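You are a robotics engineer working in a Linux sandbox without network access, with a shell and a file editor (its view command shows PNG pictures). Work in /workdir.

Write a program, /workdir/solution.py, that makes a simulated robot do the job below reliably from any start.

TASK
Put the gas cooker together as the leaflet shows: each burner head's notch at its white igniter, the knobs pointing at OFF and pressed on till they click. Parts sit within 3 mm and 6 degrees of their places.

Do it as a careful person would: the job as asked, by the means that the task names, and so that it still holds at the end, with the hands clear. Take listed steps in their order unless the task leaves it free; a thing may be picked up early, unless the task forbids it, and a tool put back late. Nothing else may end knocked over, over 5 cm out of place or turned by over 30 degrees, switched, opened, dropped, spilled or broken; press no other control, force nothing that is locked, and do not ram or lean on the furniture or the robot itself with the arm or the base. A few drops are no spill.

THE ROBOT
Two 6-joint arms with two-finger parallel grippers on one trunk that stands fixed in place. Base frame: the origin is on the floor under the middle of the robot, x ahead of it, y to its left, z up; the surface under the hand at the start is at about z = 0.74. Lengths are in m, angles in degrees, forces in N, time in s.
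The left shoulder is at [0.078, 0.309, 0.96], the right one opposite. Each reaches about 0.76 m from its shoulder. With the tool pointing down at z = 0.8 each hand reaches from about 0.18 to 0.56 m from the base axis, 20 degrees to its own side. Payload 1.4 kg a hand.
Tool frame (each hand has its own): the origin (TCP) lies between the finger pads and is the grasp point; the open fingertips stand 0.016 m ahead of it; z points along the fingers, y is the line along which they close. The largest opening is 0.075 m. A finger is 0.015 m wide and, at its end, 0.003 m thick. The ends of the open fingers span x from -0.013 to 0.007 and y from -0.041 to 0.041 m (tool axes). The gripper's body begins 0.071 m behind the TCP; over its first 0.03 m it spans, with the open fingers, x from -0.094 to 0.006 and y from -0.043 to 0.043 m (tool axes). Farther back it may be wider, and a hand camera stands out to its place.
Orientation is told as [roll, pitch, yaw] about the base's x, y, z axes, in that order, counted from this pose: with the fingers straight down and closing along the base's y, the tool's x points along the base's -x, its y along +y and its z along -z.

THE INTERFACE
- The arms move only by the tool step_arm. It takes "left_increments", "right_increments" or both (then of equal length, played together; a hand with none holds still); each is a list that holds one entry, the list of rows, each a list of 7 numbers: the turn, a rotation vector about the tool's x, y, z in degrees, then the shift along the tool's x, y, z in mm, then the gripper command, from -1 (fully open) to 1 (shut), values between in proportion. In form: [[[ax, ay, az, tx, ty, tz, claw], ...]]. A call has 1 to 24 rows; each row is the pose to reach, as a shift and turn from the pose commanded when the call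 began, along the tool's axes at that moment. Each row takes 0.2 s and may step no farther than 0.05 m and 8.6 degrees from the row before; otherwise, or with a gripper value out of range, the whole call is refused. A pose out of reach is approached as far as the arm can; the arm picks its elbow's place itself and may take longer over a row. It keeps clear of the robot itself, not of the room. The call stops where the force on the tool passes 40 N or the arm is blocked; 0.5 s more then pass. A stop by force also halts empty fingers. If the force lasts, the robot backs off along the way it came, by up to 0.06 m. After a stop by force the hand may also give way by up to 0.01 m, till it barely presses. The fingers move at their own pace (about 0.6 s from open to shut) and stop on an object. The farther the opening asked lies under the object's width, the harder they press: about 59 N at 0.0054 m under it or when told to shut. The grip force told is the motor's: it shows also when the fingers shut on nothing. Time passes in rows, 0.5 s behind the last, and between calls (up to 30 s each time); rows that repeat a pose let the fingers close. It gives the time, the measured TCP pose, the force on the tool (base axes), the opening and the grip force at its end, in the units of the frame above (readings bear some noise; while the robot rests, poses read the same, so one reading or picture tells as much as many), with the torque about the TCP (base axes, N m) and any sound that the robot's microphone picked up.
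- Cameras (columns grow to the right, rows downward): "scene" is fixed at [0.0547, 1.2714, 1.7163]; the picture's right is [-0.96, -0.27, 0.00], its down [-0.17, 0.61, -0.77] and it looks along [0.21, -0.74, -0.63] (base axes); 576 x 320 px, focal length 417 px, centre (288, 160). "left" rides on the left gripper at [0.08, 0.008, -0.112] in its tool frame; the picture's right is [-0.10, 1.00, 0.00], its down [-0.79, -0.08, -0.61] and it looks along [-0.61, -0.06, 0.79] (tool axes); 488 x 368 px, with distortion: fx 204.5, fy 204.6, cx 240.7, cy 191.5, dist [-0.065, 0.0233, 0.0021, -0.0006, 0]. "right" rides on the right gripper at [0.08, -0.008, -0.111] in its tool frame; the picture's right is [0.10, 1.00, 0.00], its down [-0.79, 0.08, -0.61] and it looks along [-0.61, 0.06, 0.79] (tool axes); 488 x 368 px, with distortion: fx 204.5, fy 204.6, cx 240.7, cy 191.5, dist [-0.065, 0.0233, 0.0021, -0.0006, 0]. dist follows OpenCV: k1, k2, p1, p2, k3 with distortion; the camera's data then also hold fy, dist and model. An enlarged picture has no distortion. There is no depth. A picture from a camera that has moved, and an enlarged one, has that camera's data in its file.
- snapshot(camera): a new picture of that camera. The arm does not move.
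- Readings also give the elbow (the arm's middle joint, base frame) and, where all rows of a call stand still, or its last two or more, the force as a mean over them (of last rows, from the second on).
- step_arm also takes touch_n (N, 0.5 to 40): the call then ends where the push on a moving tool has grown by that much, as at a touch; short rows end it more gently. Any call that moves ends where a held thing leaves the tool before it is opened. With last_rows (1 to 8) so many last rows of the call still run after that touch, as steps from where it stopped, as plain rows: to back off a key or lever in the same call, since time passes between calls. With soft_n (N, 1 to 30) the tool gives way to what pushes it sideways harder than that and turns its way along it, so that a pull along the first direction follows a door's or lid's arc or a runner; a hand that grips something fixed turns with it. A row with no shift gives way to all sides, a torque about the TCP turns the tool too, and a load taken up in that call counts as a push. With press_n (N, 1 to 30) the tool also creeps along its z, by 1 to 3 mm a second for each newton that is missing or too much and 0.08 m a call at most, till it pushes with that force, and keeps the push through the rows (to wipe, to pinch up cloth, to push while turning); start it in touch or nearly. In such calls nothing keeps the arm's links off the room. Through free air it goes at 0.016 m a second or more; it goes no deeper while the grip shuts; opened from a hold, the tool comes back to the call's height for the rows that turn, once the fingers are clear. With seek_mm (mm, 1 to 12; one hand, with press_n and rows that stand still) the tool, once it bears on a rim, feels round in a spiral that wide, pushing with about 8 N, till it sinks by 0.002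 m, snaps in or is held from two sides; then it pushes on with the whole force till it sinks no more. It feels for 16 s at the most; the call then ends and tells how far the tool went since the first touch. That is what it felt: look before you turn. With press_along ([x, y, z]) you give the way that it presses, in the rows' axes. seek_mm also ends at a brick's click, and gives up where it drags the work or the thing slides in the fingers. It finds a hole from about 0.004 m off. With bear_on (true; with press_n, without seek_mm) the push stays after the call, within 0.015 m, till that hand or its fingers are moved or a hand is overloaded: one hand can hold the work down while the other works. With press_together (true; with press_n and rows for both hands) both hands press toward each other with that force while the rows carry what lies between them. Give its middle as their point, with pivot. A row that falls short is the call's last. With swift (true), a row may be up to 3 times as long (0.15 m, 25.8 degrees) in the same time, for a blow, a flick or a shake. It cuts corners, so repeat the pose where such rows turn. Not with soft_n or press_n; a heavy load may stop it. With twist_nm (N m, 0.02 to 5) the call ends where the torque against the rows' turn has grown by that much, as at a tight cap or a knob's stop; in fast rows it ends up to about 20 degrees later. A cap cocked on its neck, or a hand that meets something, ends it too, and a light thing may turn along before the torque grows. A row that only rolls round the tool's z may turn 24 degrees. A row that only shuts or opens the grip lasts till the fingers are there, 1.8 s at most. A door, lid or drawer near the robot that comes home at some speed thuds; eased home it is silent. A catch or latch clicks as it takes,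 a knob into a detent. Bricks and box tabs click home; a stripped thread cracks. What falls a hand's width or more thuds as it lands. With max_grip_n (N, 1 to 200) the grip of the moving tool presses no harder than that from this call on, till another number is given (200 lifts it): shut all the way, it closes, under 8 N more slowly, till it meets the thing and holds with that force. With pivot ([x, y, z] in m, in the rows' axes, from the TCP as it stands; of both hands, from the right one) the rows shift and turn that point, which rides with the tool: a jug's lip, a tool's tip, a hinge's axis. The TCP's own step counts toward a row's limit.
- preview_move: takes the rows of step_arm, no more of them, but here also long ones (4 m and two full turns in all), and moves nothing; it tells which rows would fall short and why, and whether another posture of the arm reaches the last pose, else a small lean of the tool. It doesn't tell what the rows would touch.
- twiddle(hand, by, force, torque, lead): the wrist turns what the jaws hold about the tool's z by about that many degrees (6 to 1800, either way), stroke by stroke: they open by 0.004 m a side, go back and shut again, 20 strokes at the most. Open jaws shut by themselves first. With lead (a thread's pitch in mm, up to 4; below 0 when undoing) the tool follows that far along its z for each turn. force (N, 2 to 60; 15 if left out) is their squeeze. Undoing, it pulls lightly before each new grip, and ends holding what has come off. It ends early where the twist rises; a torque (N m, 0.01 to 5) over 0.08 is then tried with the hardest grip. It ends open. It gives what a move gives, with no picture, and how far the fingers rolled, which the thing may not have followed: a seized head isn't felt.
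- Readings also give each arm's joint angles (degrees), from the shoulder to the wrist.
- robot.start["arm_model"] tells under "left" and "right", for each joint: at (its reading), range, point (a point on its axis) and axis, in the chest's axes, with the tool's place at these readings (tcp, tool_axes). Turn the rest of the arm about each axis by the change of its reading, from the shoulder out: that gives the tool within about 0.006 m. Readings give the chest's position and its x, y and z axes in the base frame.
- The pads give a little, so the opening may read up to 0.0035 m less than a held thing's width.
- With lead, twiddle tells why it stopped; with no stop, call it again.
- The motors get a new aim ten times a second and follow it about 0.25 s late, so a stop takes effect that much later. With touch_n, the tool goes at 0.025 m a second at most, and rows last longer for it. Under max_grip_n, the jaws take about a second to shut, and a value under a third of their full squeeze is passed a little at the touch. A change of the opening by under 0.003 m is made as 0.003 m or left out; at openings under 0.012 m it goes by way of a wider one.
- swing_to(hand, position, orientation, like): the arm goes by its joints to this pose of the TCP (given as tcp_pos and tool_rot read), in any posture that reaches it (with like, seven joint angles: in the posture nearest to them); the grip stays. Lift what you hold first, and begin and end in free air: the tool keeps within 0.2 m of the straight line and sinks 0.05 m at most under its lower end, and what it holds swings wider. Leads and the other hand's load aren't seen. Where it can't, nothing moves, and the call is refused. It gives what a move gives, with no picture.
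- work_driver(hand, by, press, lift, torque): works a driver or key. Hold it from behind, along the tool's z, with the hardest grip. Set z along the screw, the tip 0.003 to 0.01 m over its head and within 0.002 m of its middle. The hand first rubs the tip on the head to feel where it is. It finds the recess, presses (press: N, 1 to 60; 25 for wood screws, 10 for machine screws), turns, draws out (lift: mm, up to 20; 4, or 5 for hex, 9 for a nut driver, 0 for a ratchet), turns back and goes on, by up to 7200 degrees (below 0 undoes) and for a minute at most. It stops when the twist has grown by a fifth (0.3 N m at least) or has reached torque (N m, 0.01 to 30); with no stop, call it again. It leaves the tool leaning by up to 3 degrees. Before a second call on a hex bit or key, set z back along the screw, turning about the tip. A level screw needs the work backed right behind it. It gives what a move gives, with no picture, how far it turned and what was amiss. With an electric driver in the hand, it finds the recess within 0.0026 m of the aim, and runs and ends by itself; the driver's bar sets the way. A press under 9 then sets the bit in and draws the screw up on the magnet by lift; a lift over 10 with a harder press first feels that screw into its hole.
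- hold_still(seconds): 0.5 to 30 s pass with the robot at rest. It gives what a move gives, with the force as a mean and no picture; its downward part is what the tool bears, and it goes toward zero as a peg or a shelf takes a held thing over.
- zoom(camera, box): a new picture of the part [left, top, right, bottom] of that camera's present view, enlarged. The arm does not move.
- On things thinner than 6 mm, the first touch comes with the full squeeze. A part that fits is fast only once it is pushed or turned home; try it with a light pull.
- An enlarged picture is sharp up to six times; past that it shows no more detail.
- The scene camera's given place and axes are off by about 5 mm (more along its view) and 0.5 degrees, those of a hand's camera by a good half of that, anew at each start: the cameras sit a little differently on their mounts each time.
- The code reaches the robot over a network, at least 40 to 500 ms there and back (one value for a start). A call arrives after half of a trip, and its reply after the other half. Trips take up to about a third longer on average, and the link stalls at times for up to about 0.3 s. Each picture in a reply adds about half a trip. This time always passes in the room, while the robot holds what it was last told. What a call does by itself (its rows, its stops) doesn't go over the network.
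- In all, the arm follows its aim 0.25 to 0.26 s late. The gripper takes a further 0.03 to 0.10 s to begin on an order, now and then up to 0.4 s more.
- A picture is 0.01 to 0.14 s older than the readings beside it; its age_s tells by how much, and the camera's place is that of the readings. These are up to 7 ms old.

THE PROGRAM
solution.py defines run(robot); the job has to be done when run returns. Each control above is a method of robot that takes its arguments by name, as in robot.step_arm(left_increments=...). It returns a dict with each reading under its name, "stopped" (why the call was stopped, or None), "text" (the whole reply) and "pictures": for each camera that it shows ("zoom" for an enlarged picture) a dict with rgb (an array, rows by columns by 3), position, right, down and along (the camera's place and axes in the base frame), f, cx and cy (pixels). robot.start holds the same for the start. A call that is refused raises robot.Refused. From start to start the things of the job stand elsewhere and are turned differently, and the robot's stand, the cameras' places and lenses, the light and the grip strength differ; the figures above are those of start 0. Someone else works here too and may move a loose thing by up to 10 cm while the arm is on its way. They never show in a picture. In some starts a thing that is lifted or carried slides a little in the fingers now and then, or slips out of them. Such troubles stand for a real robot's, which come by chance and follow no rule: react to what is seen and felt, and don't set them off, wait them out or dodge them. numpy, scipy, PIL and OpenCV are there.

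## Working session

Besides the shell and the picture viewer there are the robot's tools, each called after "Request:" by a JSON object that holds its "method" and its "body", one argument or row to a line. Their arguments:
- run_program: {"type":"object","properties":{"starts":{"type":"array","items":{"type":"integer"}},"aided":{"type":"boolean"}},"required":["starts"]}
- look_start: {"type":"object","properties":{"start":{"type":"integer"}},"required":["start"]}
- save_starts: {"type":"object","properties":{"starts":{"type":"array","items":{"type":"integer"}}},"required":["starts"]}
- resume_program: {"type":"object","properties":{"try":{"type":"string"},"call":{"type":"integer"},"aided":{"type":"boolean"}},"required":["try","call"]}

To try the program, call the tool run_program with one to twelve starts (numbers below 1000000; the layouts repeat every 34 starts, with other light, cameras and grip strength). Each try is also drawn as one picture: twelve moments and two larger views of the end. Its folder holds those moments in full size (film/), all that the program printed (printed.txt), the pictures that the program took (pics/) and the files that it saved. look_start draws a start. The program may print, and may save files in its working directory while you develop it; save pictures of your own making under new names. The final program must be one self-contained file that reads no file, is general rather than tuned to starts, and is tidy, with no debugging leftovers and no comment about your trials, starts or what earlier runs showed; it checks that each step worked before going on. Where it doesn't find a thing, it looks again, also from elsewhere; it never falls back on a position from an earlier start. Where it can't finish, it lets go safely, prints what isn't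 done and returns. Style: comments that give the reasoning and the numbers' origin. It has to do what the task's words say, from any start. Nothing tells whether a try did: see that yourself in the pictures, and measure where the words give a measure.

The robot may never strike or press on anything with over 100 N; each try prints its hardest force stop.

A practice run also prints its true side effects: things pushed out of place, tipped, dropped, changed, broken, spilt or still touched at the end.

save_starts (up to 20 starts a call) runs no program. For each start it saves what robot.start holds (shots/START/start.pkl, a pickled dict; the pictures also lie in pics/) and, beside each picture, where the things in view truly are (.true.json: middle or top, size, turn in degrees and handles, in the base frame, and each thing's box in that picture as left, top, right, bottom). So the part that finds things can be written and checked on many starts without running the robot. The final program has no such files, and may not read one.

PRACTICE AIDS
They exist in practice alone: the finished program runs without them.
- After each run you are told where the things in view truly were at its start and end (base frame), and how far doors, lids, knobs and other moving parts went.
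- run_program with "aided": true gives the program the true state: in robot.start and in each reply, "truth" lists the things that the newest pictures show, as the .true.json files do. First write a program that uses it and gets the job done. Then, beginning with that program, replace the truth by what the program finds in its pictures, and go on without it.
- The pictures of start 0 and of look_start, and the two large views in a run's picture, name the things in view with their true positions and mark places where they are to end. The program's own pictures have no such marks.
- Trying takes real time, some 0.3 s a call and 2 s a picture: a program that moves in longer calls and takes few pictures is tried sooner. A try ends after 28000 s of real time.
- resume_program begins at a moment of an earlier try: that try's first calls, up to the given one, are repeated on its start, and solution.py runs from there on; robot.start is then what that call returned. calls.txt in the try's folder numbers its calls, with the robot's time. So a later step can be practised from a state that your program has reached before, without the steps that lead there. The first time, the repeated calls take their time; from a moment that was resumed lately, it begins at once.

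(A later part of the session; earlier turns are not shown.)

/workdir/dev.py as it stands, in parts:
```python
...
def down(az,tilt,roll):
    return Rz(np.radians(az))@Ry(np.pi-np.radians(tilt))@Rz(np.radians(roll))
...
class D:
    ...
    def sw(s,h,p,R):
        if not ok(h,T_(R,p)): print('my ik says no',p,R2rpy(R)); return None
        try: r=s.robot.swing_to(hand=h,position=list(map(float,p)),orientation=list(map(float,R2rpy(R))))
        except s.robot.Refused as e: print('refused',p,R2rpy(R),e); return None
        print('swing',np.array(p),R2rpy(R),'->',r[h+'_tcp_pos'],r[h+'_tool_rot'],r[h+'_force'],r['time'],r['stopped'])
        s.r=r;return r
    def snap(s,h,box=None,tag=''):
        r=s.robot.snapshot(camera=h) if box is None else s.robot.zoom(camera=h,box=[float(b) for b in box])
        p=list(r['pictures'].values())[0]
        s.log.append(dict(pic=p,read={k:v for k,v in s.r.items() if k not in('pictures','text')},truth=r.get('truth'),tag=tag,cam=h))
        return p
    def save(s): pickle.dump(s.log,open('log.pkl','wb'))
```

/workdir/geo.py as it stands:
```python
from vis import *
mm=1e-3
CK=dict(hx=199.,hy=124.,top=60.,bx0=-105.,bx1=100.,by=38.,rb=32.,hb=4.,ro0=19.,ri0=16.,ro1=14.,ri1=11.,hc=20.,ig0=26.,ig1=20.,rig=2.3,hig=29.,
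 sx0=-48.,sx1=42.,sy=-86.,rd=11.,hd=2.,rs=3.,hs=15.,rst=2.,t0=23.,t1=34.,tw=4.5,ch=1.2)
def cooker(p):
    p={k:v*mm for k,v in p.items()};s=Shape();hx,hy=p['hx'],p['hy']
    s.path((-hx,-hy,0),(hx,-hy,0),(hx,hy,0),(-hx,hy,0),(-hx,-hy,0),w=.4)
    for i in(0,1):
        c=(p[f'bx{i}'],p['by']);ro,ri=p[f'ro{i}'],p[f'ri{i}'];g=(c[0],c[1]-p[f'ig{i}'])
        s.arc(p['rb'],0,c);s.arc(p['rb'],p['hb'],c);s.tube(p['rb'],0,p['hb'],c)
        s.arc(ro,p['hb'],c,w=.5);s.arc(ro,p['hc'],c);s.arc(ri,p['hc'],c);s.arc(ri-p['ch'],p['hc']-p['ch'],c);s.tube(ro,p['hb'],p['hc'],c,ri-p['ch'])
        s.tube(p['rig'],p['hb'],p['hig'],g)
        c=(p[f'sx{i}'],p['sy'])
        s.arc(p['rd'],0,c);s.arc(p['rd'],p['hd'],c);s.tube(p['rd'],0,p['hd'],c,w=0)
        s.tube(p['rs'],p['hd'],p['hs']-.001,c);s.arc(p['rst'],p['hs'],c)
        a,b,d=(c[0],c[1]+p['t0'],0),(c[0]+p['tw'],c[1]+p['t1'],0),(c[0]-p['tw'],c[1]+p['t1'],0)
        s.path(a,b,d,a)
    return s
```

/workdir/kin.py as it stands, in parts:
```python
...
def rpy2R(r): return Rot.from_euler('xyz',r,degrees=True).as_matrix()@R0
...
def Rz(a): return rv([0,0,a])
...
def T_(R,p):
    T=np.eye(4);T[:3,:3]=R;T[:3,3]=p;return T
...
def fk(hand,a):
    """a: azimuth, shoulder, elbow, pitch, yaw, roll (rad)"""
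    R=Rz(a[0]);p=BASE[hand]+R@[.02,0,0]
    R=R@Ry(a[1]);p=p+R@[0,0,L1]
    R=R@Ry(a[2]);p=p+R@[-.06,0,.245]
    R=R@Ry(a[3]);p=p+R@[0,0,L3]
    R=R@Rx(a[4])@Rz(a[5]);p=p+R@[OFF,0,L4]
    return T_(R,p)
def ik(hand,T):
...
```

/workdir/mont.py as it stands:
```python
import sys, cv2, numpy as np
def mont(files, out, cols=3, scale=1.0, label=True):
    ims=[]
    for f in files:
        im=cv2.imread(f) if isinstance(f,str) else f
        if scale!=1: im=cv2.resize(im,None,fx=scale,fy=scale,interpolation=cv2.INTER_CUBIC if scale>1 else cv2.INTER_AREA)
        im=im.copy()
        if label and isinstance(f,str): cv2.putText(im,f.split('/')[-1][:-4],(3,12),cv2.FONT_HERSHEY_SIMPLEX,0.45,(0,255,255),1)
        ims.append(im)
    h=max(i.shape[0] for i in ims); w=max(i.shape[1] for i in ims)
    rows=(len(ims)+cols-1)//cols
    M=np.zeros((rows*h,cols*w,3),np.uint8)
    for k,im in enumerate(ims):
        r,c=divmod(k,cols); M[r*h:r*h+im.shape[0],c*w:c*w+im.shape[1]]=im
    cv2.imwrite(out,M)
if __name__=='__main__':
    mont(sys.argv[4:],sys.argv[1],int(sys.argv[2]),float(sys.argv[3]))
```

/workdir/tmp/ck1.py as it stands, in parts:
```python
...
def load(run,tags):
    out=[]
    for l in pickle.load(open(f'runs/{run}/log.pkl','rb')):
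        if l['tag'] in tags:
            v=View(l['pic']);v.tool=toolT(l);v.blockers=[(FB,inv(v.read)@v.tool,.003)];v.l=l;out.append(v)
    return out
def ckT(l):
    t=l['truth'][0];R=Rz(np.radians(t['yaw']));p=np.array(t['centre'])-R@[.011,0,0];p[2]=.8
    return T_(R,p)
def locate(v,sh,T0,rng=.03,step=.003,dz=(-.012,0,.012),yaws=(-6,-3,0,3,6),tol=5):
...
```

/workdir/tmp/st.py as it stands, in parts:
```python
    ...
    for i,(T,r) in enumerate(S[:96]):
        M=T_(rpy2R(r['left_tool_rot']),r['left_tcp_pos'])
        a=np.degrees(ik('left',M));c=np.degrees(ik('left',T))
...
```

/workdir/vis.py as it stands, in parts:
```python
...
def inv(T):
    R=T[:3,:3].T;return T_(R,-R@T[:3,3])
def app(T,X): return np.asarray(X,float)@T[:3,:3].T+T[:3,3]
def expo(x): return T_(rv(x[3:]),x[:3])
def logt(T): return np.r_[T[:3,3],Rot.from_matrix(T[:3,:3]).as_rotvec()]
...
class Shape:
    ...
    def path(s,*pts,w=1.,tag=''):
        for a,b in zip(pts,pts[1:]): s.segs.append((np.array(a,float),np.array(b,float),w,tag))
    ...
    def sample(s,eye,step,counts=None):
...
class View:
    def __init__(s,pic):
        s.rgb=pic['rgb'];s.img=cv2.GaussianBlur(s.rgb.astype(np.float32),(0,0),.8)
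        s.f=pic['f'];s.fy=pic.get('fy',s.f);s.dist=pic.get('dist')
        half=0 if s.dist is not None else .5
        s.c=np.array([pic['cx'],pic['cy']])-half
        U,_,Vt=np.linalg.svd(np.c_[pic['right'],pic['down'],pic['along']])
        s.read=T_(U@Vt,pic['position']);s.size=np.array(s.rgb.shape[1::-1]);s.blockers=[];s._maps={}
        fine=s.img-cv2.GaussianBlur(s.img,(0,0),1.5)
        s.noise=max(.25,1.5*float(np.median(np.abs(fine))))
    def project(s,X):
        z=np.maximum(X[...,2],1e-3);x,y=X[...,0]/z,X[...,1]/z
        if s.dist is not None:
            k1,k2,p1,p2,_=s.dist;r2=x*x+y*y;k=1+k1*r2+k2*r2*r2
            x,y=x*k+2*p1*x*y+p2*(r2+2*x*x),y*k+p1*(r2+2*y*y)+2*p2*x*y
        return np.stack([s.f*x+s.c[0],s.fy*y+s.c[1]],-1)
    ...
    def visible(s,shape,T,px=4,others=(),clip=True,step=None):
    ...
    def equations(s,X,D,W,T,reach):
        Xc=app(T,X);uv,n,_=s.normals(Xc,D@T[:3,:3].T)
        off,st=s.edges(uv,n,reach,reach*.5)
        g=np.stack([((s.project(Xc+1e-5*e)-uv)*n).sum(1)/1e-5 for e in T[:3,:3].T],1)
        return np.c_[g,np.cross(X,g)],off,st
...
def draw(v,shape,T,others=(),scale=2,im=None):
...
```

View /workdir/tmp/m.png

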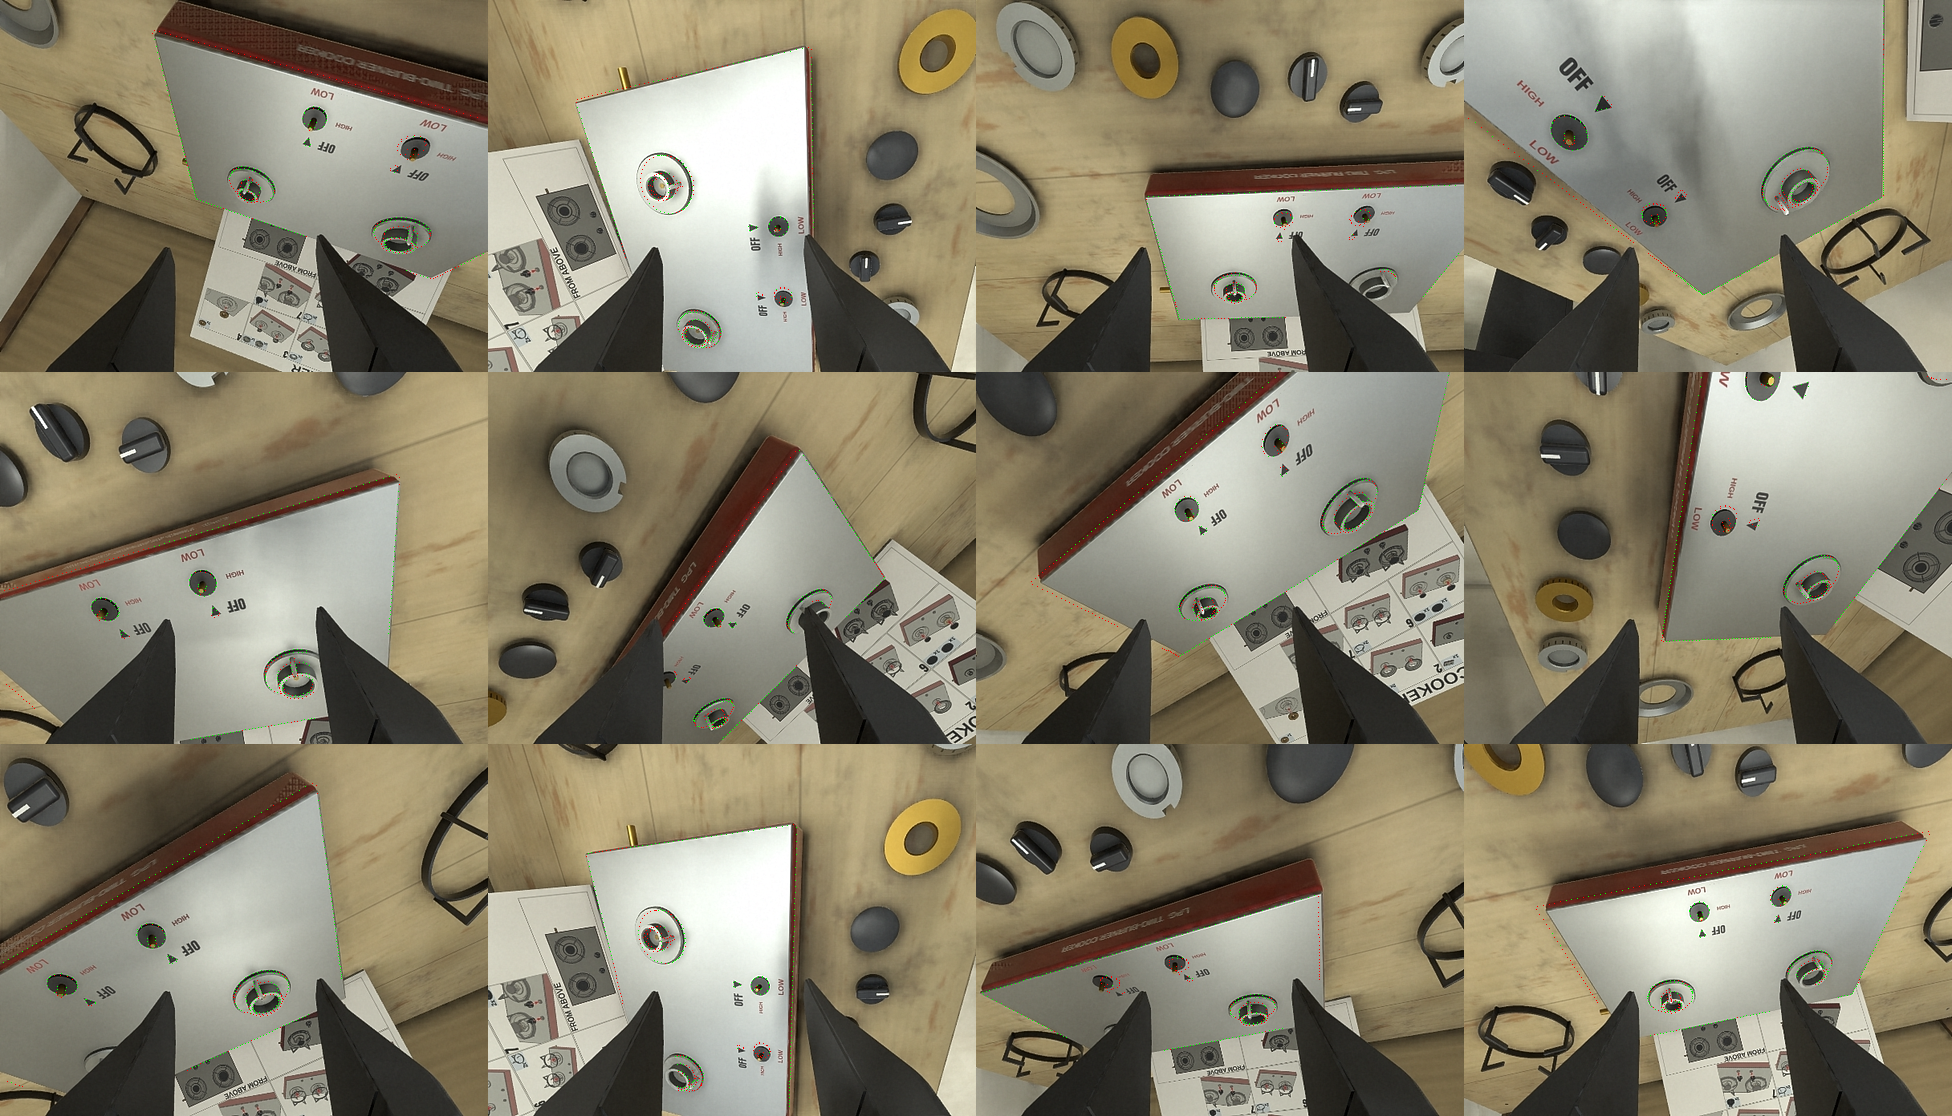

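```bash
cd /workdir; cat > tmp/ba.py <<'EOF'
import sys; sys.path[:0]=['/workdir','/workdir/tmp']
from ck1 import *
def bundle(V,build,p,fixed,reaches,sdp=3.,sdT=[.02]*3+[.1]*3):
    free=[k for k in p if k not in fixed];p=dict(p);n=len(free)
    for reach in reaches:
        sh=build(p);shs=[build({**p,k:p[k]+.01}) for k in free];E=[]
        for v in V:
            eye=inv(v.T)[:3,3];X,D,W,_=v.visible(sh,v.T,3);k=v.kept;cn=sh.counts
            J,off,st=v.equations(X,D,W,v.T,reach)
            Jp=np.stack([((s.sample(eye,0,cn)[0][k]-X)*J[:,:3]).sum(1)/.01 for s in shs],1)
            E.append([J,Jp,off,W*st,np.zeros(6)])
        dp=np.zeros(n);c=max(.5,reach*.25)
        for it in range(4):
            A=np.eye(n)/sdp**2;b=np.zeros(n);st=[]
            for J,Jp,off,w0,x in E:
                r=off-J@x-Jp@dp;w=w0/(1+(r/c)**2)**(1 if it==0 else 2)
                H=J.T@(J*w[:,None])+np.diag(1/np.array(sdT)**2);B=J.T@(Jp*w[:,None]);g=J.T@(w*off);Hi=np.linalg.inv(H)
                A+=Jp.T@(Jp*w[:,None])-B.T@Hi@B;b+=Jp.T@(w*off)-B.T@Hi@g;st.append((Hi,B,g))
            dp=np.linalg.solve(A,b)
            for e,(Hi,B,g) in zip(E,st): e[4]=Hi@(g-B@dp)
        for k,d in zip(free,dp): p[k]+=d
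        for v,e in zip(V,E): v.T=v.T@expo(e[4])
    sd=np.sqrt(np.diag(np.linalg.inv(A)))*.4
    print(', '.join('%s=%.2f(%.2f)'%(k,p[k],s) for k,s in zip(free,sd)))
    return p
if __name__=='__main__':
    V=load('007_start2',['cal'])
    for v,T in zip(V,pickle.load(open('tmp/ckT2.pkl','rb'))): v.T=T
    p=bundle(V,cooker,CK,['hx','top','sy'],[10,8,8,6,6,4,4,3,3])
    sh=cooker(p)
    for v in V: v.T,q,_,_=locate(v,sh,inv(v.read)@ckT(v.l))
    p=bundle(V,cooker,p,['hx','top'],[4,4,3,3,2,2])
    sh=cooker(p)
    V2=[v for v in load('006_start2',['spin','big']) if v.dist is None]
    for v in V2:
        v.T,q,_,_=locate(v,sh,inv(v.read)@ckT(v.l),.02,.0015,np.arange(-.012,.013,.004),tol=7);print(q)
    pickle.dump(p,open('tmp/ckp.pkl','wb'))
    mont([draw(v,sh,v.T,scale=1) for v in V[:3]+V2],'tmp/m.png',4)
EOF
python3 tmp/ba.py
```

```text
hy=124.90(0.03), bx0=-103.39(0.04), bx1=102.60(0.04), by=39.99(0.03), rb=34.46(0.02), hb=4.06(0.03), ro0=17.20(0.03), ri0=17.04(0.03), ro1=13.67(0.04), ri1=13.24(0.03), hc=16.69(0.03), ig0=27.54(0.08), ig1=21.75(0.07), rig=2.22(0.02), hig=29.00(1.20), sx0=-47.05(0.06), sx1=46.30(0.06), rd=11.57(0.01), hd=0.17(0.04), rs=2.72(0.03), hs=13.76(0.09), rst=1.62(0.04), t0=21.25(0.16), t1=32.72(0.04), tw=4.33(0.05), ch=-0.01(0.02)
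hy=126.73(0.05), bx0=-103.52(0.04), bx1=103.29(0.04), by=39.60(0.04), rb=34.78(0.02), hb=4.24(0.03), ro0=17.39(0.03), ri0=17.33(0.03), ro1=13.84(0.05), ri1=13.28(0.04), hc=16.86(0.03), ig0=28.13(0.08), ig1=22.07(0.08), rig=2.25(0.02), hig=29.00(1.20), sx0=-46.60(0.06), sx1=46.64(0.06), sy=-87.92(0.05), rd=11.54(0.01), hd=0.17(0.04), rs=2.71(0.03), hs=13.87(0.10), rst=1.64(0.05), t0=21.63(0.15), t1=33.11(0.04), tw=4.36(0.05), ch=-0.01(0.03)
0.5938251084157247
0.5989892205735977
0.6540943863240446
0.5244499555403116
0.466474577728865
```

View /workdir/tmp/m.png

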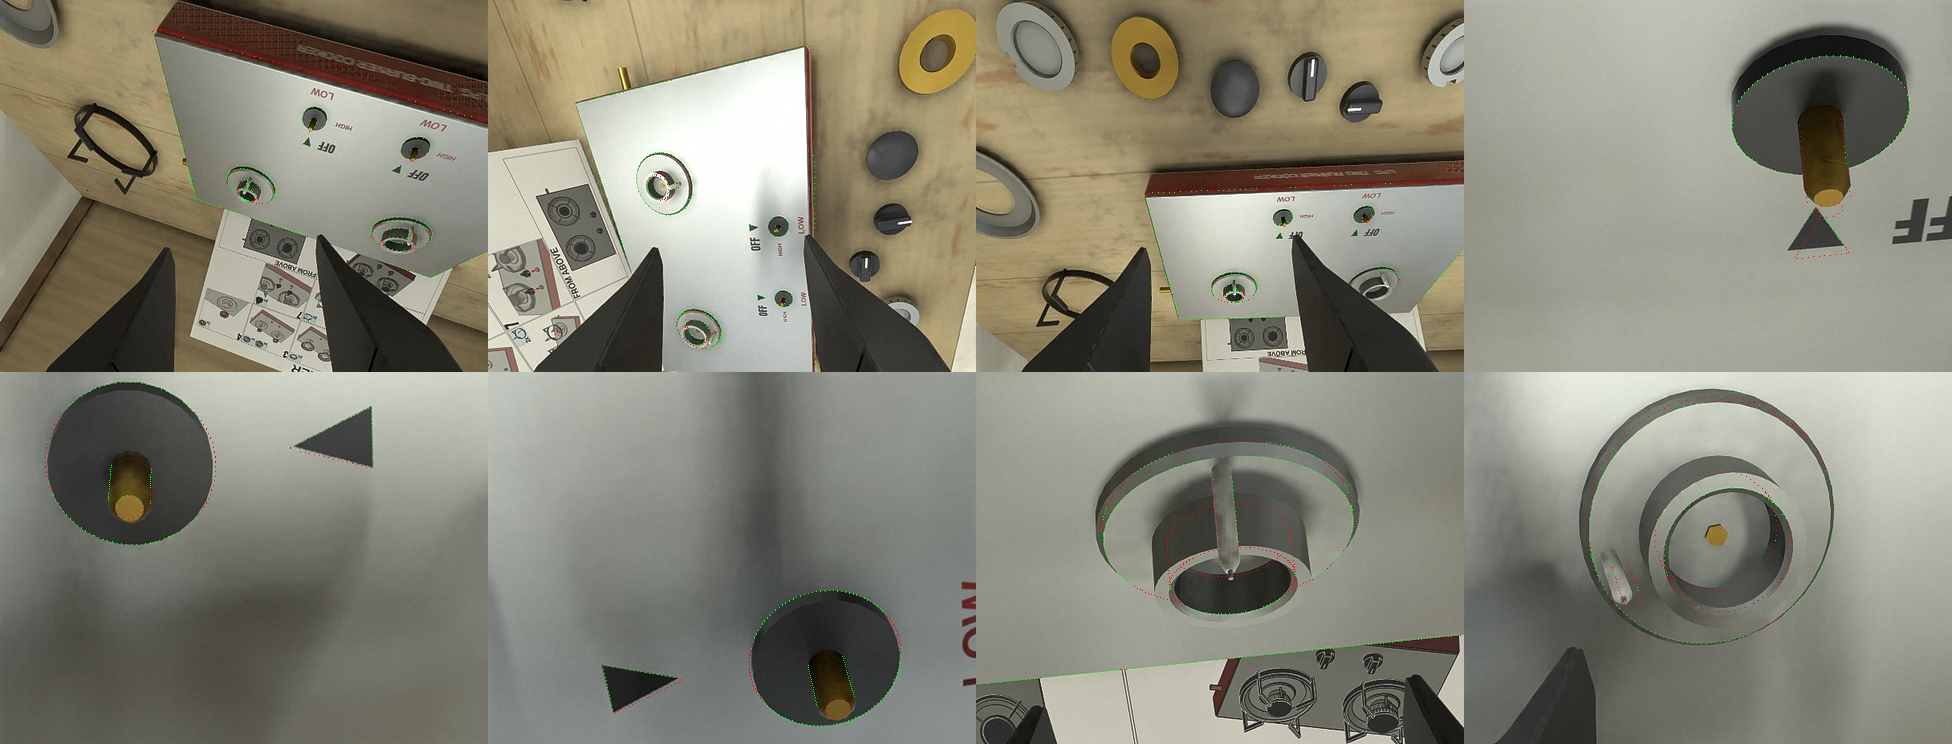

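```bash
cd /workdir; cat >> geo.py <<'EOF'
CK.update(hx=196,hy=124.8,bx0=-101.9,bx1=101.9,by=39,rb=34,hb=4,ro0=20.3,ri0=17,ro1=15.8,ri1=12.6,hc=19,ig0=27.3,ig1=21.5,rig=2.2,hig=28,sx0=-45.9,sx1=45.9,sy=-86.6,rd=11,hd=2,rs=2.9,hs=15,rst=1.8,t0=22,t1=32.5,tw=4.2,ch=1.3)
EOF
sed -i 's/R@\[.011,0,0\]/R@[.015,0,0]/' tmp/ck1.py
cat > tmp/err.py <<'EOF'
import sys; sys.path[:0]=['/workdir','/workdir/tmp']
from ck1 import *
sh=cooker(CK);out={}
for run in ['007_start2','007_start5','007_start10']:
    V=load(run,['cal']);rows=[]
    for v in V:
        v.T,q,H,n=locate(v,sh,inv(v.read)@ckT(v.l))
        true=ckT(v.l)@inv(v.T);mount=inv(v.tool)@v.read;tt=true@inv(mount)
        a=ik('left',v.tool);b=ik('left',tt)
        rows.append(dict(T=v.T,H=H,q=q,tool=v.tool,mount=mount,ck=ckT(v.l),cmd=v.l['cmd'],read=v.read))
        if run=='007_start2' or len(rows)<8: print('%.2f'%q,np.round(np.degrees(a)),np.round((tt[:3,3]-v.tool[:3,3])*1e3,1),np.round(np.degrees(logt(inv(v.tool)@tt)[3:]),1),None if b is None else np.round(np.degrees(b-a),1))
    out[run]=rows;print(np.mean([r['mount'] for r in rows],0))
pickle.dump(out,open('tmp/err.pkl','wb'))
EOF
python3 tmp/err.py
```

```text
0.70 [-10.  -3. 114.  35.  11. -27.] [ 4.3  0.1 -0.7] [ 0.6 -3.2  1.8] [-0.4 -1.6  2.7 -4.5 -1.1  0.9]
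0.73 [-11.  21.  84.  61.  10. -98.] [ 1.5  2.6 -2.9] [ 3.1 -0.4  1.4] [ 0.1 -2.3  4.3 -5.1 -0.8  1. ]
0.68 [-29.  21.  81.  71.  -5. -32.] [ 4.6 -1.9 -4.2] [ 1.1 -3.   0.8] [-0.3 -1.9  3.4 -4.7 -0.7  0.8]
0.73 [ -6.  35.  70.  69.  19. 107.] [ 3.5 -2.9 -2.4] [-2.4  1.1  2. ] [-0.4 -2.2  4.5 -5.3 -0.4  0.6]
0.72 [ 1. 41. 65. 75.  1. 11.] [ 4.6  1.5 -6.9] [-0.8 -3.2  1. ] [ 0.  -2.5  5.2 -6.  -0.2  1. ]
0.72 [ -7.  -1. 125.  32. -11.  40.] [4.7 0.6 0.4] [-2.1 -2.   0.1] [ 0.  -1.2  2.1 -3.8 -0.3  0.7]
0.73 [-26.  12.  97.  49. -17.   4.] [ 5.3 -1.6 -1.6] [-0.8 -3.   0.2] [-0.3 -1.4  2.9 -4.6 -0.7  0.9]
0.81 [-20.  13. 101.  50.   4.  52.] [ 4.4 -4.1 -1. ] [-2.8 -1.4  1.4] [-0.8 -1.6  2.9 -4.5 -0.8  0.5]
0.72 [-1. 22. 91. 50. -7. 19.] [ 5.6  2.9 -2.1] [-1.2 -2.7  0.5] [ 0.3 -1.4  2.9 -4.5 -0.1  1.1]
0.69 [ -15.    8.  102.   50.    8. -106.] [ 1.8  1.7 -1.9] [ 3.1 -0.2  1.4] [-0.1 -1.9  3.4 -4.4 -1.1  0.9]
0.64 [ 12.   3. 112.  46.  11.  23.] [ 5.   3.8 -2.2] [-1.4 -2.7  1.5] [ 0.3 -1.4  2.5 -4.2 -0.1  1.2]
0.66 [-24.  21.  76.  74. -13. -22.] [ 4.7 -1.9 -3.1] [ 0.8 -3.   0.7] [-0.3 -2.   3.5 -4.6 -0.4  1.1]
0.76 [-20.  20.  97.  29.  -4.  16.] [ 4.5 -2.4  1.3] [-1.4 -2.7  1. ] [-0.5 -1.1  2.6 -4.4 -0.9  0.8]
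0.71 [-17.  31.  65.  76. -12. -80.] [ 3.  -0.4 -3.6] [ 2.6 -1.2  0.7] [-0.3 -2.4  4.7 -5.2 -0.8  1.1]
0.67 [  5.   0. 121.  32.   2.   8.] [4.9 3.  0.5] [-0.9 -3.   1.1] [ 0.1 -1.4  2.2 -4.  -0.3  1.1]
0.72 [  2.  19. 105.  35.  27.  41.] [ 5.6  1.8 -0.6] [-2.3 -1.9  2.1] [ 0.  -1.4  2.8 -4.7 -0.4  0.6]
0.67 [-22.  -7. 125.  32.  -9.  -2.] [ 5.4 -0.6  0.4] [-0.5 -3.2  0.6] [-0.2 -1.3  2.3 -4.2 -0.7  0.9]
0.74 [  -4.    9.  106.   51.  -12. -105.] [ 1.9  1.6 -2.3] [ 3.  -0.1  0.5] [-0.1 -1.7  3.3 -4.5 -0.8  1.1]
0.69 [  3.  -3. 126.  29.  16.  40.] [5.2 1.  1.1] [-2.1 -2.1  1.8] [-0.1 -1.4  2.2 -4.  -0.3  0.8]
0.72 [ -6.  16. 100.  54.   6. -37.] [ 5.1  2.6 -5.1] [ 1.2 -3.1  1.2] [ 0.  -1.6  3.2 -4.9 -0.9  0.9]
0.79 [-16.  23.  75.  70. -10. -25.] [ 5.9  0.6 -4.6] [ 0.5 -3.   0.3] [-0.1 -1.8  3.7 -4.9 -0.8  0.8]
0.75 [ -8.  21.  80.  64.   5. -85.] [ 1.6  1.8 -3.2] [ 2.9 -1.1  1.5] [-0.1 -2.4  4.4 -5.1 -0.9  1.2]
0.71 [-13.   4. 113.  51. -20.  18.] [ 4.3  0.5 -1.6] [-1.1 -2.5 -0.2] [ 0.  -1.5  2.2 -3.7 -0.3  0.9]
0.75 [17. 27. 74. 64. 17. -5.] [ 3.1  7.  -4.6] [-0.1 -3.   1.7] [ 0.6 -2.   4.  -5.1 -0.2  1.3]
0.68 [-13.   9. 103.  58.  14.  -7.] [ 5.8 -0.5 -6. ] [-0.5 -3.3  1.8] [-0.4 -1.6  3.1 -5.  -1.   0.6]
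0.68 [-20.  47.  42.  77.  -7. -14.] [ 5.3  0.5 -3.7] [ 0.1 -3.   0.6] [-0.  -3.5  7.3 -6.8 -0.6  1. ]
0.70 [-29.  25.  94.  44. -10. -29.] [ 5.2 -1.2 -2.7] [ 0.7 -3.   0.6] [-0.2 -1.2  2.9 -4.7 -0.9  0.9]
0.73 [ -3.  -3. 110.  47.  -4. -50.] [ 3.7  2.9 -1. ] [ 2.  -2.6  1. ] [ 0.1 -1.8  2.9 -4.3 -0.6  1.4]
0.76 [ 4. 28. 83. 54.  4. 27.] [ 4.6  1.9 -3.1] [-1.7 -2.7  1.2] [ 0.  -1.9  3.9 -5.2 -0.2  1. ]
0.82 [-12.  21.  88.  63.  16. -77.] [ 1.9  1.7 -5.2] [ 2.8 -1.7  1.9] [-0.1 -2.3  4.2 -5.3 -1.   0.9]
0.68 [-4. 37. 63. 72.  6. 18.] [ 5.6  0.1 -4.5] [-1.3 -2.8  1.3] [-0.2 -2.3  4.7 -5.5 -0.4  0.8]
0.69 [-25.  41.  65.  59. -22.  34.] [ 4.4 -3.8 -2.3] [-1.8 -2.   0.1] [-0.4 -1.4  3.4 -4.7 -0.5  0.8]
0.71 [ 10.  20.  94.  61.  10. -28.] [ 3.9  5.5 -6.9] [ 1.1 -3.1  1.6] [ 0.4 -1.6  3.4 -5.1 -0.4  1.4]
0.72 [-12.  30.  83.  43.   1. -93.] [ 1.1  1.4 -1.1] [ 3.  -0.6  1.3] [-0.  -2.   4.3 -5.3 -0.7  1.2]
0.75 [-6. 42. 65. 67.  4.  5.] [ 5.3  0.9 -5.7] [-0.8 -3.2  1.3] [-0.1 -2.3  5.  -6.  -0.5  1. ]
0.68 [ -21.   39.   55.   66.   -7. -100.] [ 0.9  1.2 -2.1] [ 3.  -0.5  0.7] [-0.2 -3.5  7.2 -6.6 -1.   1. ]
0.66 [-47.  -2. 108.  57. -30.  -9.] [ 3.9 -5.2 -2.9] [-0.6 -2.7 -0.4] [-0.8 -0.9  2.2 -3.9 -1.2  0.3]
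0.79 [-20.  15. 102.  45.   8. -91.] [ 2.2  0.1 -2.8] [ 2.8 -1.2  1.6] [-0.4 -1.5  3.1 -4.5 -1.3  0.8]
0.67 [ 17. -17. 123.  52.  23.  68.] [ 5.   2.8 -0.7] [-2.7 -1.   2. ] [ 0.2 -1.6  2.3 -3.8  0.   1. ]
0.83 [ -8.  23.  78.  82. -13.  33.] [ 6.4 -0.7 -5.6] [-1.8 -2.2  0.1] [-0.2 -1.3  2.7 -4.2 -0.3  0.6]
[[-0.0987 -0.7872 -0.6088  0.08  ]
 [ 0.9951 -0.0781 -0.0604  0.0081]
 [-0.     -0.6118  0.791  -0.1123]
 [ 0.      0.      0.      1.    ]]
0.60 [ -9.  -8. 118.  35.  12. -26.] [ 3.9 -4.5 -3.6] [ 0.4 -1.3  1.9] [-1.1  0.   1.3 -2.9 -0.9  0.6]
0.66 [-11.  16.  91.  60.  10. -98.] [-1.7 -0.  -7.9] [ 1.6 -0.6  1.7] [-0.4 -1.4  3.6 -3.8 -0.9  1.1]
0.57 [-29.  16.  88.  70.  -5. -32.] [ 1.5 -4.3 -8.9] [ 0.5 -2.4  1.2] [-1.  -1.2  3.5 -4.5 -1.   0.4]
0.68 [ -5.  30.  79.  66.  20. 109.] [ -5.8 -11.   -5.6] [-0.7  0.9  2. ] [-1.9 -2.4  5.  -4.3 -0.8 -0.3]
0.69 [ 2. 36. 74. 72.  1. 13.] [ 3.5 -6.9 -9.8] [-0.4 -1.6  1.7] [-1.1 -0.8  3.2 -4.1 -0.   0.5]
0.61 [ -5.  -6. 129.  32. -11.  41.] [ 5.  -5.6 -7.6] [-0.6 -1.6  1. ] [-0.9  0.5  1.8 -3.8  0.2  0.5]
0.60 [-26.   7. 103.  48. -17.   4.] [ 1.8 -6.  -6.6] [-0.7 -2.2  0.9] [-1.2 -0.7  2.9 -4.2 -1.   0.4]
[[-0.0961 -0.7876 -0.6086  0.0796]
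 [ 0.9954 -0.0759 -0.0591  0.0076]
 [ 0.0004 -0.6115  0.7913 -0.1123]
 [ 0.      0.      0.      1.    ]]
0.65 [-47. -16. 124.  37. -11. -57.] [ 12.3   8.6 -11.4] [-1.8 -0.1 -1. ] [ 2.9  1.7  0.8 -1.5  0.6  1.1]
0.60 [ -56.   10.   95.   72.   -8. -114.] [ 12.1  14.7 -12.3] [-1.  -1.7 -1.4] [ 2.6  0.1  2.5 -1.4 -1.   0.9]
0.66 [-25.  23.  90.  56.  16.  16.] [ 4.9  1.9 -9. ] [-0.5  1.2 -1.9] [ 0.4  2.2 -1.2  0.1 -0.7 -1.2]
0.66 [-26.  16. 104.  62.   2.  34.] [ 4.9  3.8 -9.2] [ 0.3  1.  -1.8] [ 1.   2.2 -0.6 -0.7 -0.3 -0.8]
0.64 [-37. -19. 136.  48. -22. -46.] [11.5  9.2 -9.4] [-1.1  0.1 -1.2] [ 3.6  2.   0.9 -3.4  0.3  2.2]
0.66 [-28.  20.  82.  58. -10.  13.] [ 4.7  2.1 -9.7] [-0.6  0.8 -1.4] [ 0.4  1.4  0.3 -1.  -0.7 -1.1]
0.63 [-56.  13.  95.  62. -25. -27.] [ 10.5   6.3 -10.8] [-1.3  0.7 -0.9] [ 1.8  1.3  1.  -1.8 -0.6  0.5]
[[-0.0966 -0.7877 -0.6084  0.0794]
 [ 0.9953 -0.0767 -0.0587  0.0077]
 [-0.0004 -0.6112  0.7914 -0.1124]
 [ 0.      0.      0.      1.    ]]
```

```bash
cd /workdir; cat > solution.py <<'EOF'
import sys
sys.path.insert(0,'/workdir')
from dev import *
from vis import *
def run(robot):
    d=D(robot);out=open('out.txt','w');sys.stdout=out
    tr=robot.start['truth']
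    ck=tr[0];Rc=Rz(np.radians(ck['yaw']));C=np.array(ck['centre'])-Rc@[.015,0,0];C[2]=.8
    CK=T_(Rc,C);off=np.radians([-.1,-1.7,3.3,-4.7,-.6,.9]);grp=[0]
    d.sw('right',[.3,-.35,1.0],down(0,0,0))
    def go(p,R):
        a=ik('left',T_(R,p))
        if a is None: return False
        T=fk('left',a-off)
        if d.sw('left',T[:3,3],T[:3,:3]) is None: return False
        d.r=robot.hold_still(seconds=.5);return True
    def shoot(tag,feats):
        grp[0]+=1
        pic=d.snap('left',tag=tag);d.log[-1]['grp']=grp[0]
        Tr=T_(rpy2R(d.r['left_tool_rot']),d.r['left_tcp_pos']);Tt=fk('left',ik('left',Tr)+off);E=Tt@inv(Tr)
        q=dict(pic);q['position']=app(E,pic['position'])
        for k in('right','down','along'): q[k]=E[:3,:3]@pic[k]
        for name,P,size in feats:
            uv=project(q,P);z=(P-q['position'])@q['along']
            if z<.04 or not(25<uv[0]<463 and 20<uv[1]<270): continue
            r=max(31,size/z*204*.5+7);u=np.clip(uv[0],r*1.33,487-r*1.33);v=np.clip(uv[1],r,367-r)
            d.snap('left',[u-r*1.33,v-r,u+r*1.33,v+r],tag=tag);d.log[-1].update(grp=grp[0],feat=name)
    F=[('b0',app(CK,[-.102,.039,.01]),.08),('b1',app(CK,[.102,.039,.01]),.08),('s0',app(CK,[-.046,-.075,.005]),.055),('s1',app(CK,[.046,-.075,.005]),.055)]
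    for tx,ty,tz,az,tilt,roll in [(-.1,.04,.07,0,25,0),(-.1,.0,.07,0,0,80),(-.1,.04,.07,0,10,-70),(-.05,.0,.09,0,15,40),(.1,.02,.07,-20,30,0),(.08,.02,.07,-20,20,-85),(.05,.0,.08,-20,12,85),(0,0,.1,-10,20,0),(0,-.06,.05,-10,20,0),(0,-.08,.05,-10,-10,0),(-.04,-.08,.05,-10,0,90),(.04,-.08,.05,-10,0,-90),(0,-.03,.12,-10,10,0),(-.1,.03,.05,0,36,0),(.1,.03,.05,-20,38,0)]:
        if go(app(CK,[tx,ty,tz]),down(az,tilt,roll)):
            shoot('ck',F);d.snap('left',[70,0,410,256],tag='ck');d.log[-1]['grp']=grp[0]
    go([.42,.4,.92],down(10,10,0))
    for i in(1,5,4,7,11,10,8,3,2):
        for tilt,roll,up,back in ([(0,0,.05,0),(28,0,.045,.02),(-22,0,.05,-.02),(10,80,.05,0),(10,-80,.05,0)] if i!=5 else [(30,0,.08,.03),(35,0,.06,.06),(28,80,.08,.0),(28,-80,.08,0),(20,40,.1,.04)]):
            t=[t for t in d.r['truth'] if t['name']==tr[i]['name']];t=min(t,key=lambda t:np.linalg.norm(np.subtract(t['centre'],tr[i]['centre']))) if t else tr[i]
            P=np.array(t['centre']);az=np.degrees(np.arctan2(P[1]-.3,P[0]-.06))
            if i==1: up+=.04
            if i in(4,11,10) and roll: up+=.03
            p=P+[0,0,up]-back*np.array([np.cos(np.radians(az)),np.sin(np.radians(az)),0])
            if go(p,down(az,tilt,roll)):
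                shoot('p%d'%i,[('p',P,t['size'][0]*1.15)]);d.log[-1]['P']=t
        go([P[0]*.8,P[1]*.8+.06,.9],down(az,5,0))
    d.sw('left',[.36,.12,.95],down(-30,0,0))
    d.sw('right',[.34,-.08,.93],down(80,50,0))
    for roll in(0,-60,30,110):
        d.sw('left',[.36,.12,.95],down(-30,0,roll));d.snap('right',[100,0,380,210],tag='grip');d.snap('right',tag='grip');d.snap('scene',[100,60,300,260],tag='grip')
    for g in(0,1):
        d.r=robot.step_arm(left_increments=[[[0,0,0,0,0,0,g]]*5]);print(d.r['left_width']);d.snap('right',[100,0,380,210],tag='grip');d.snap('left',[140,120,340,270],tag='own')
    d.save();out.close();sys.stdout=sys.__stdout__
EOF
```

```text
(no output)
```

Request:
{"method": "run_program", "body": {
  "starts": [2],
  "aided": true
}}

```text
start 2: the program ran to its end; ended at 203 s after 289 calls; force stops 0; side effects: none; picture: runs/008_start2/film.png
truly, at the start (base frame, m): gas cooker middle [0.559, 0.215, 0.786], turned -91.0 degrees; burner tray middle [0.386, 0.592, 0.747], turned 164.0 degrees; large burner head middle [0.31, -0.032, 0.753], turned 10.0 degrees; brass flame ring middle [0.325, 0.053, 0.747], turned 177.0 degrees; large burner cap middle [0.366, 0.431, 0.747], turned 173.0 degrees; pan support middle [0.596, 0.623, 0.77], turned 95.0 degrees; burner tray middle [0.449, -0.191, 0.747], turned -144.0 degrees; small burner head middle [0.335, 0.324, 0.753], turned 102.0 degrees; small burner cap middle [0.354, 0.132, 0.747], turned -100.0 degrees; pan support middle [0.674, -0.151, 0.77], turned 50.0 degrees; control knob middle [0.348, 0.202, 0.75], turned 95.0 degrees; control knob middle [0.374, 0.259, 0.75], turned 179.0 degrees
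truly, at the end (base frame, m): gas cooker middle [0.559, 0.215, 0.786], turned -91.0 degrees; burner tray middle [0.386, 0.592, 0.747], turned 164.0 degrees; large burner head middle [0.31, -0.032, 0.753], turned 10.0 degrees; brass flame ring middle [0.325, 0.053, 0.747], turned 177.0 degrees; large burner cap middle [0.366, 0.431, 0.747], turned 173.0 degrees; pan support middle [0.596, 0.623, 0.77], turned 95.0 degrees; burner tray middle [0.449, -0.191, 0.747], turned -144.0 degrees; small burner head middle [0.335, 0.324, 0.753], turned 102.0 degrees; small burner cap middle [0.354, 0.132, 0.747], turned -100.0 degrees; pan support middle [0.674, -0.151, 0.77], turned 50.0 degrees; control knob middle [0.348, 0.202, 0.75], turned 95.0 degrees; control knob middle [0.374, 0.259, 0.75], turned 179.0 degrees
```

```bash
cd /workdir; grep -v "^swing" runs/008_start2/out.txt; python3 - <<'EOF'
import pickle
from mont import mont
L=pickle.load(open('runs/008_start2/log.pkl','rb'))
print(len(L))
mont([l['pic']['rgb'][...,::-1] for l in L if l['tag'] in('grip','own')],'tmp/m.png',4,.85)
EOF
```

```text
my ik says no [0.5492 0.3293 0.8702] [ -3.1565   0.0804 -78.986 ]
my ik says no [0.4699 0.2312 0.8549] [-0.4241 13.1019 -8.9827]
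my ik says no [0.3334 0.0428 0.804 ] [ -0.1784  25.1061 -41.8927]
0.0381
0.0
156
```

View /workdir/tmp/m.png

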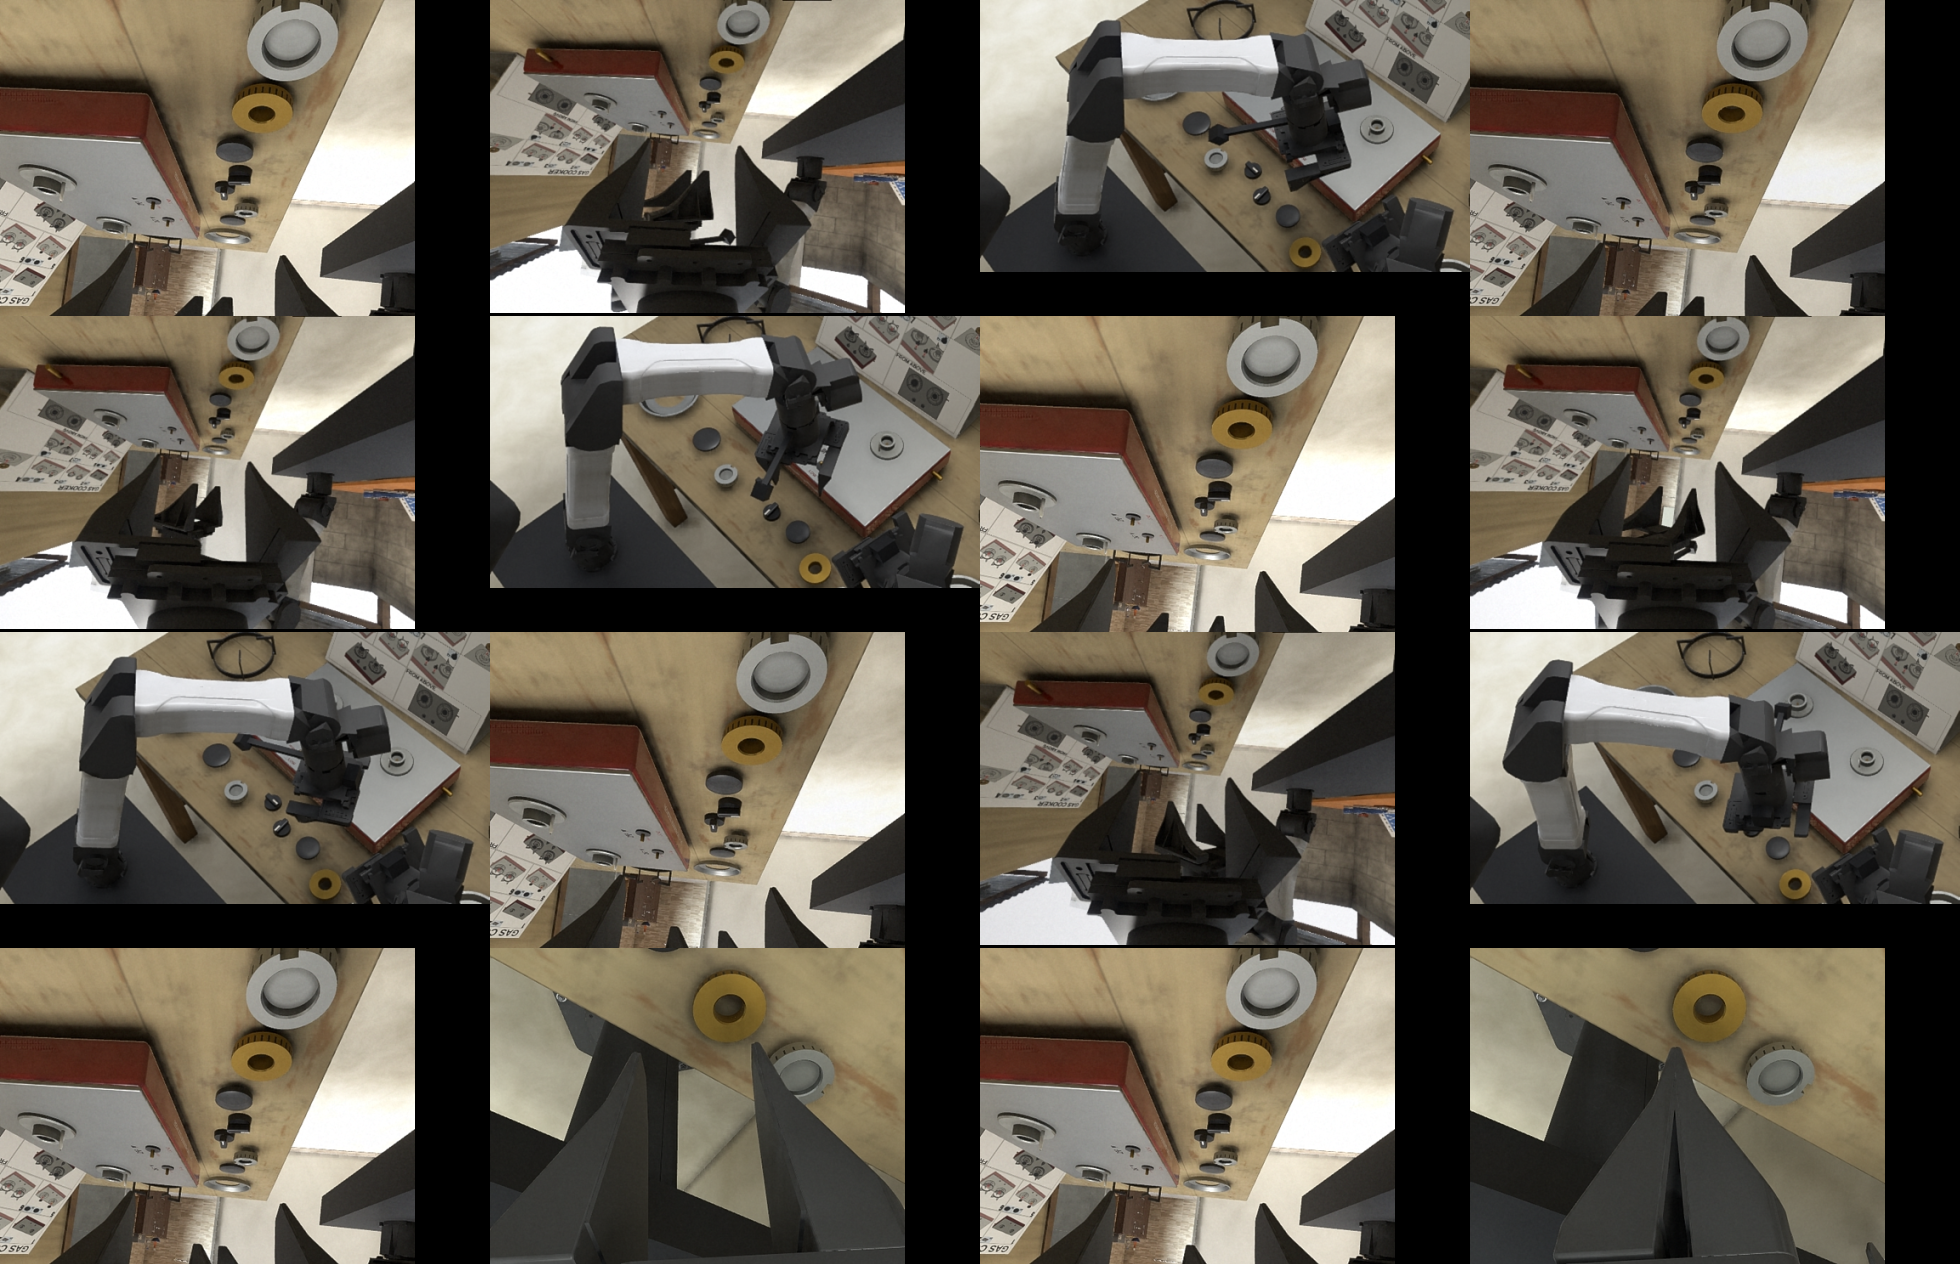

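```bash
cd /workdir; cat > tmp/ba.py <<'EOF'
import sys; sys.path[:0]=['/workdir','/workdir/tmp']
from ck1 import *
class G: pass
def groups(V):
    d={}
    for v in V: d.setdefault(v.l['grp'],[]).append(v)
    out=[]
    for vs in d.values():
        g=G();g.views=vs;out.append(g)
    return out
def bundle(GS,build,p,fixed,reaches,sdp=3.,sdT=[.02]*3+[.1]*3):
    free=[k for k in p if k not in fixed];p=dict(p);n=len(free)
    for reach in reaches:
        sh=build(p);shs=[build({**p,k:p[k]+.01}) for k in free];E=[]
        for g in GS:
            rows=[]
            for v in g.views:
                eye=inv(g.T)[:3,3];X,D,W,_=v.visible(sh,g.T,3);k=v.kept;cn=sh.counts
                if len(X)<3: continue
                J,off,st=v.equations(X,D,W,g.T,max(2,reach*min(1,v.f/900)))
                Jp=np.stack([((s.sample(eye,0,cn)[0][k]-X)*J[:,:3]).sum(1)/.01 for s in shs],1)
                rows.append((J,Jp,off,W*st))
            E.append([np.concatenate(x) for x in zip(*rows)]+[np.zeros(6)])
        dp=np.zeros(n);c=max(.5,reach*.25)
        for it in range(4):
            A=np.eye(n)/sdp**2;b=np.zeros(n);st=[]
            for J,Jp,off,w0,x in E:
                r=off-J@x-Jp@dp;w=w0/(1+(r/c)**2)**(1 if it==0 else 2)
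                H=J.T@(J*w[:,None])+np.diag(1/np.array(sdT)**2);B=J.T@(Jp*w[:,None]);g=J.T@(w*off);Hi=np.linalg.inv(H)
                A+=Jp.T@(Jp*w[:,None])-B.T@Hi@B;b+=Jp.T@(w*off)-B.T@Hi@g;st.append((Hi,B,g))
            dp=np.linalg.solve(A,b)
            for e,(Hi,B,g) in zip(E,st): e[4]=Hi@(g-B@dp)
        for k,d in zip(free,dp): p[k]+=d
        for v,e in zip(GS,E): v.T=v.T@expo(e[4])
    print(', '.join('%s=%.2f'%(k,p[k]) for k in p))
    return p
I4=np.eye(4)
if __name__=='__main__':
    GS=groups(load('008_start2',['ck']));sh=cooker(CK)
    for g in GS:
        v=g.views[-1];g.T,q,_,_=locate(v,sh,inv(v.read)@ckT(v.l))
        g.T,q2,_,_=fit([(u,I4,sh,()) for u in g.views],g.T,[.02]*3+[.1]*3,(10,8,6,4,3,2));print('%.2f %.2f'%(q,q2),end=' | ')
    p=bundle(GS,cooker,CK,['hx','top'],[6,6,5,5,4,4,3,3,3,2,2,2])
    sh=cooker(p)
    pickle.dump((p,[g.T for g in GS]),open('tmp/ckp.pkl','wb'))
    ims=[draw(v,sh,g.T,scale=1) for g in GS for v in g.views[1:-1]]
    mont(ims[::3][:12],'tmp/m.png',4)
EOF
python3 tmp/ba.py
```

```text
0.72 0.61 | 0.75 0.62 | 0.75 0.61 | 0.81 0.68 | 0.75 0.64 | 0.74 0.63 | 0.81 0.66 | 0.56 0.45 | 0.77 0.62 | 0.72 0.67 | 0.70 0.58 | 0.69 0.60 | hx=196.00, hy=124.54, top=60.00, bx0=-102.04, bx1=101.68, by=39.43, rb=33.92, hb=3.99, ro0=19.94, ri0=16.40, ro1=15.95, ri1=12.40, hc=19.90, ig0=27.88, ig1=21.94, rig=2.24, hig=28.00, sx0=-46.03, sx1=45.82, sy=-86.37, rd=10.94, hd=2.94, rs=2.76, hs=14.45, rst=1.77, t0=21.96, t1=32.87, tw=4.43, ch=1.52
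```

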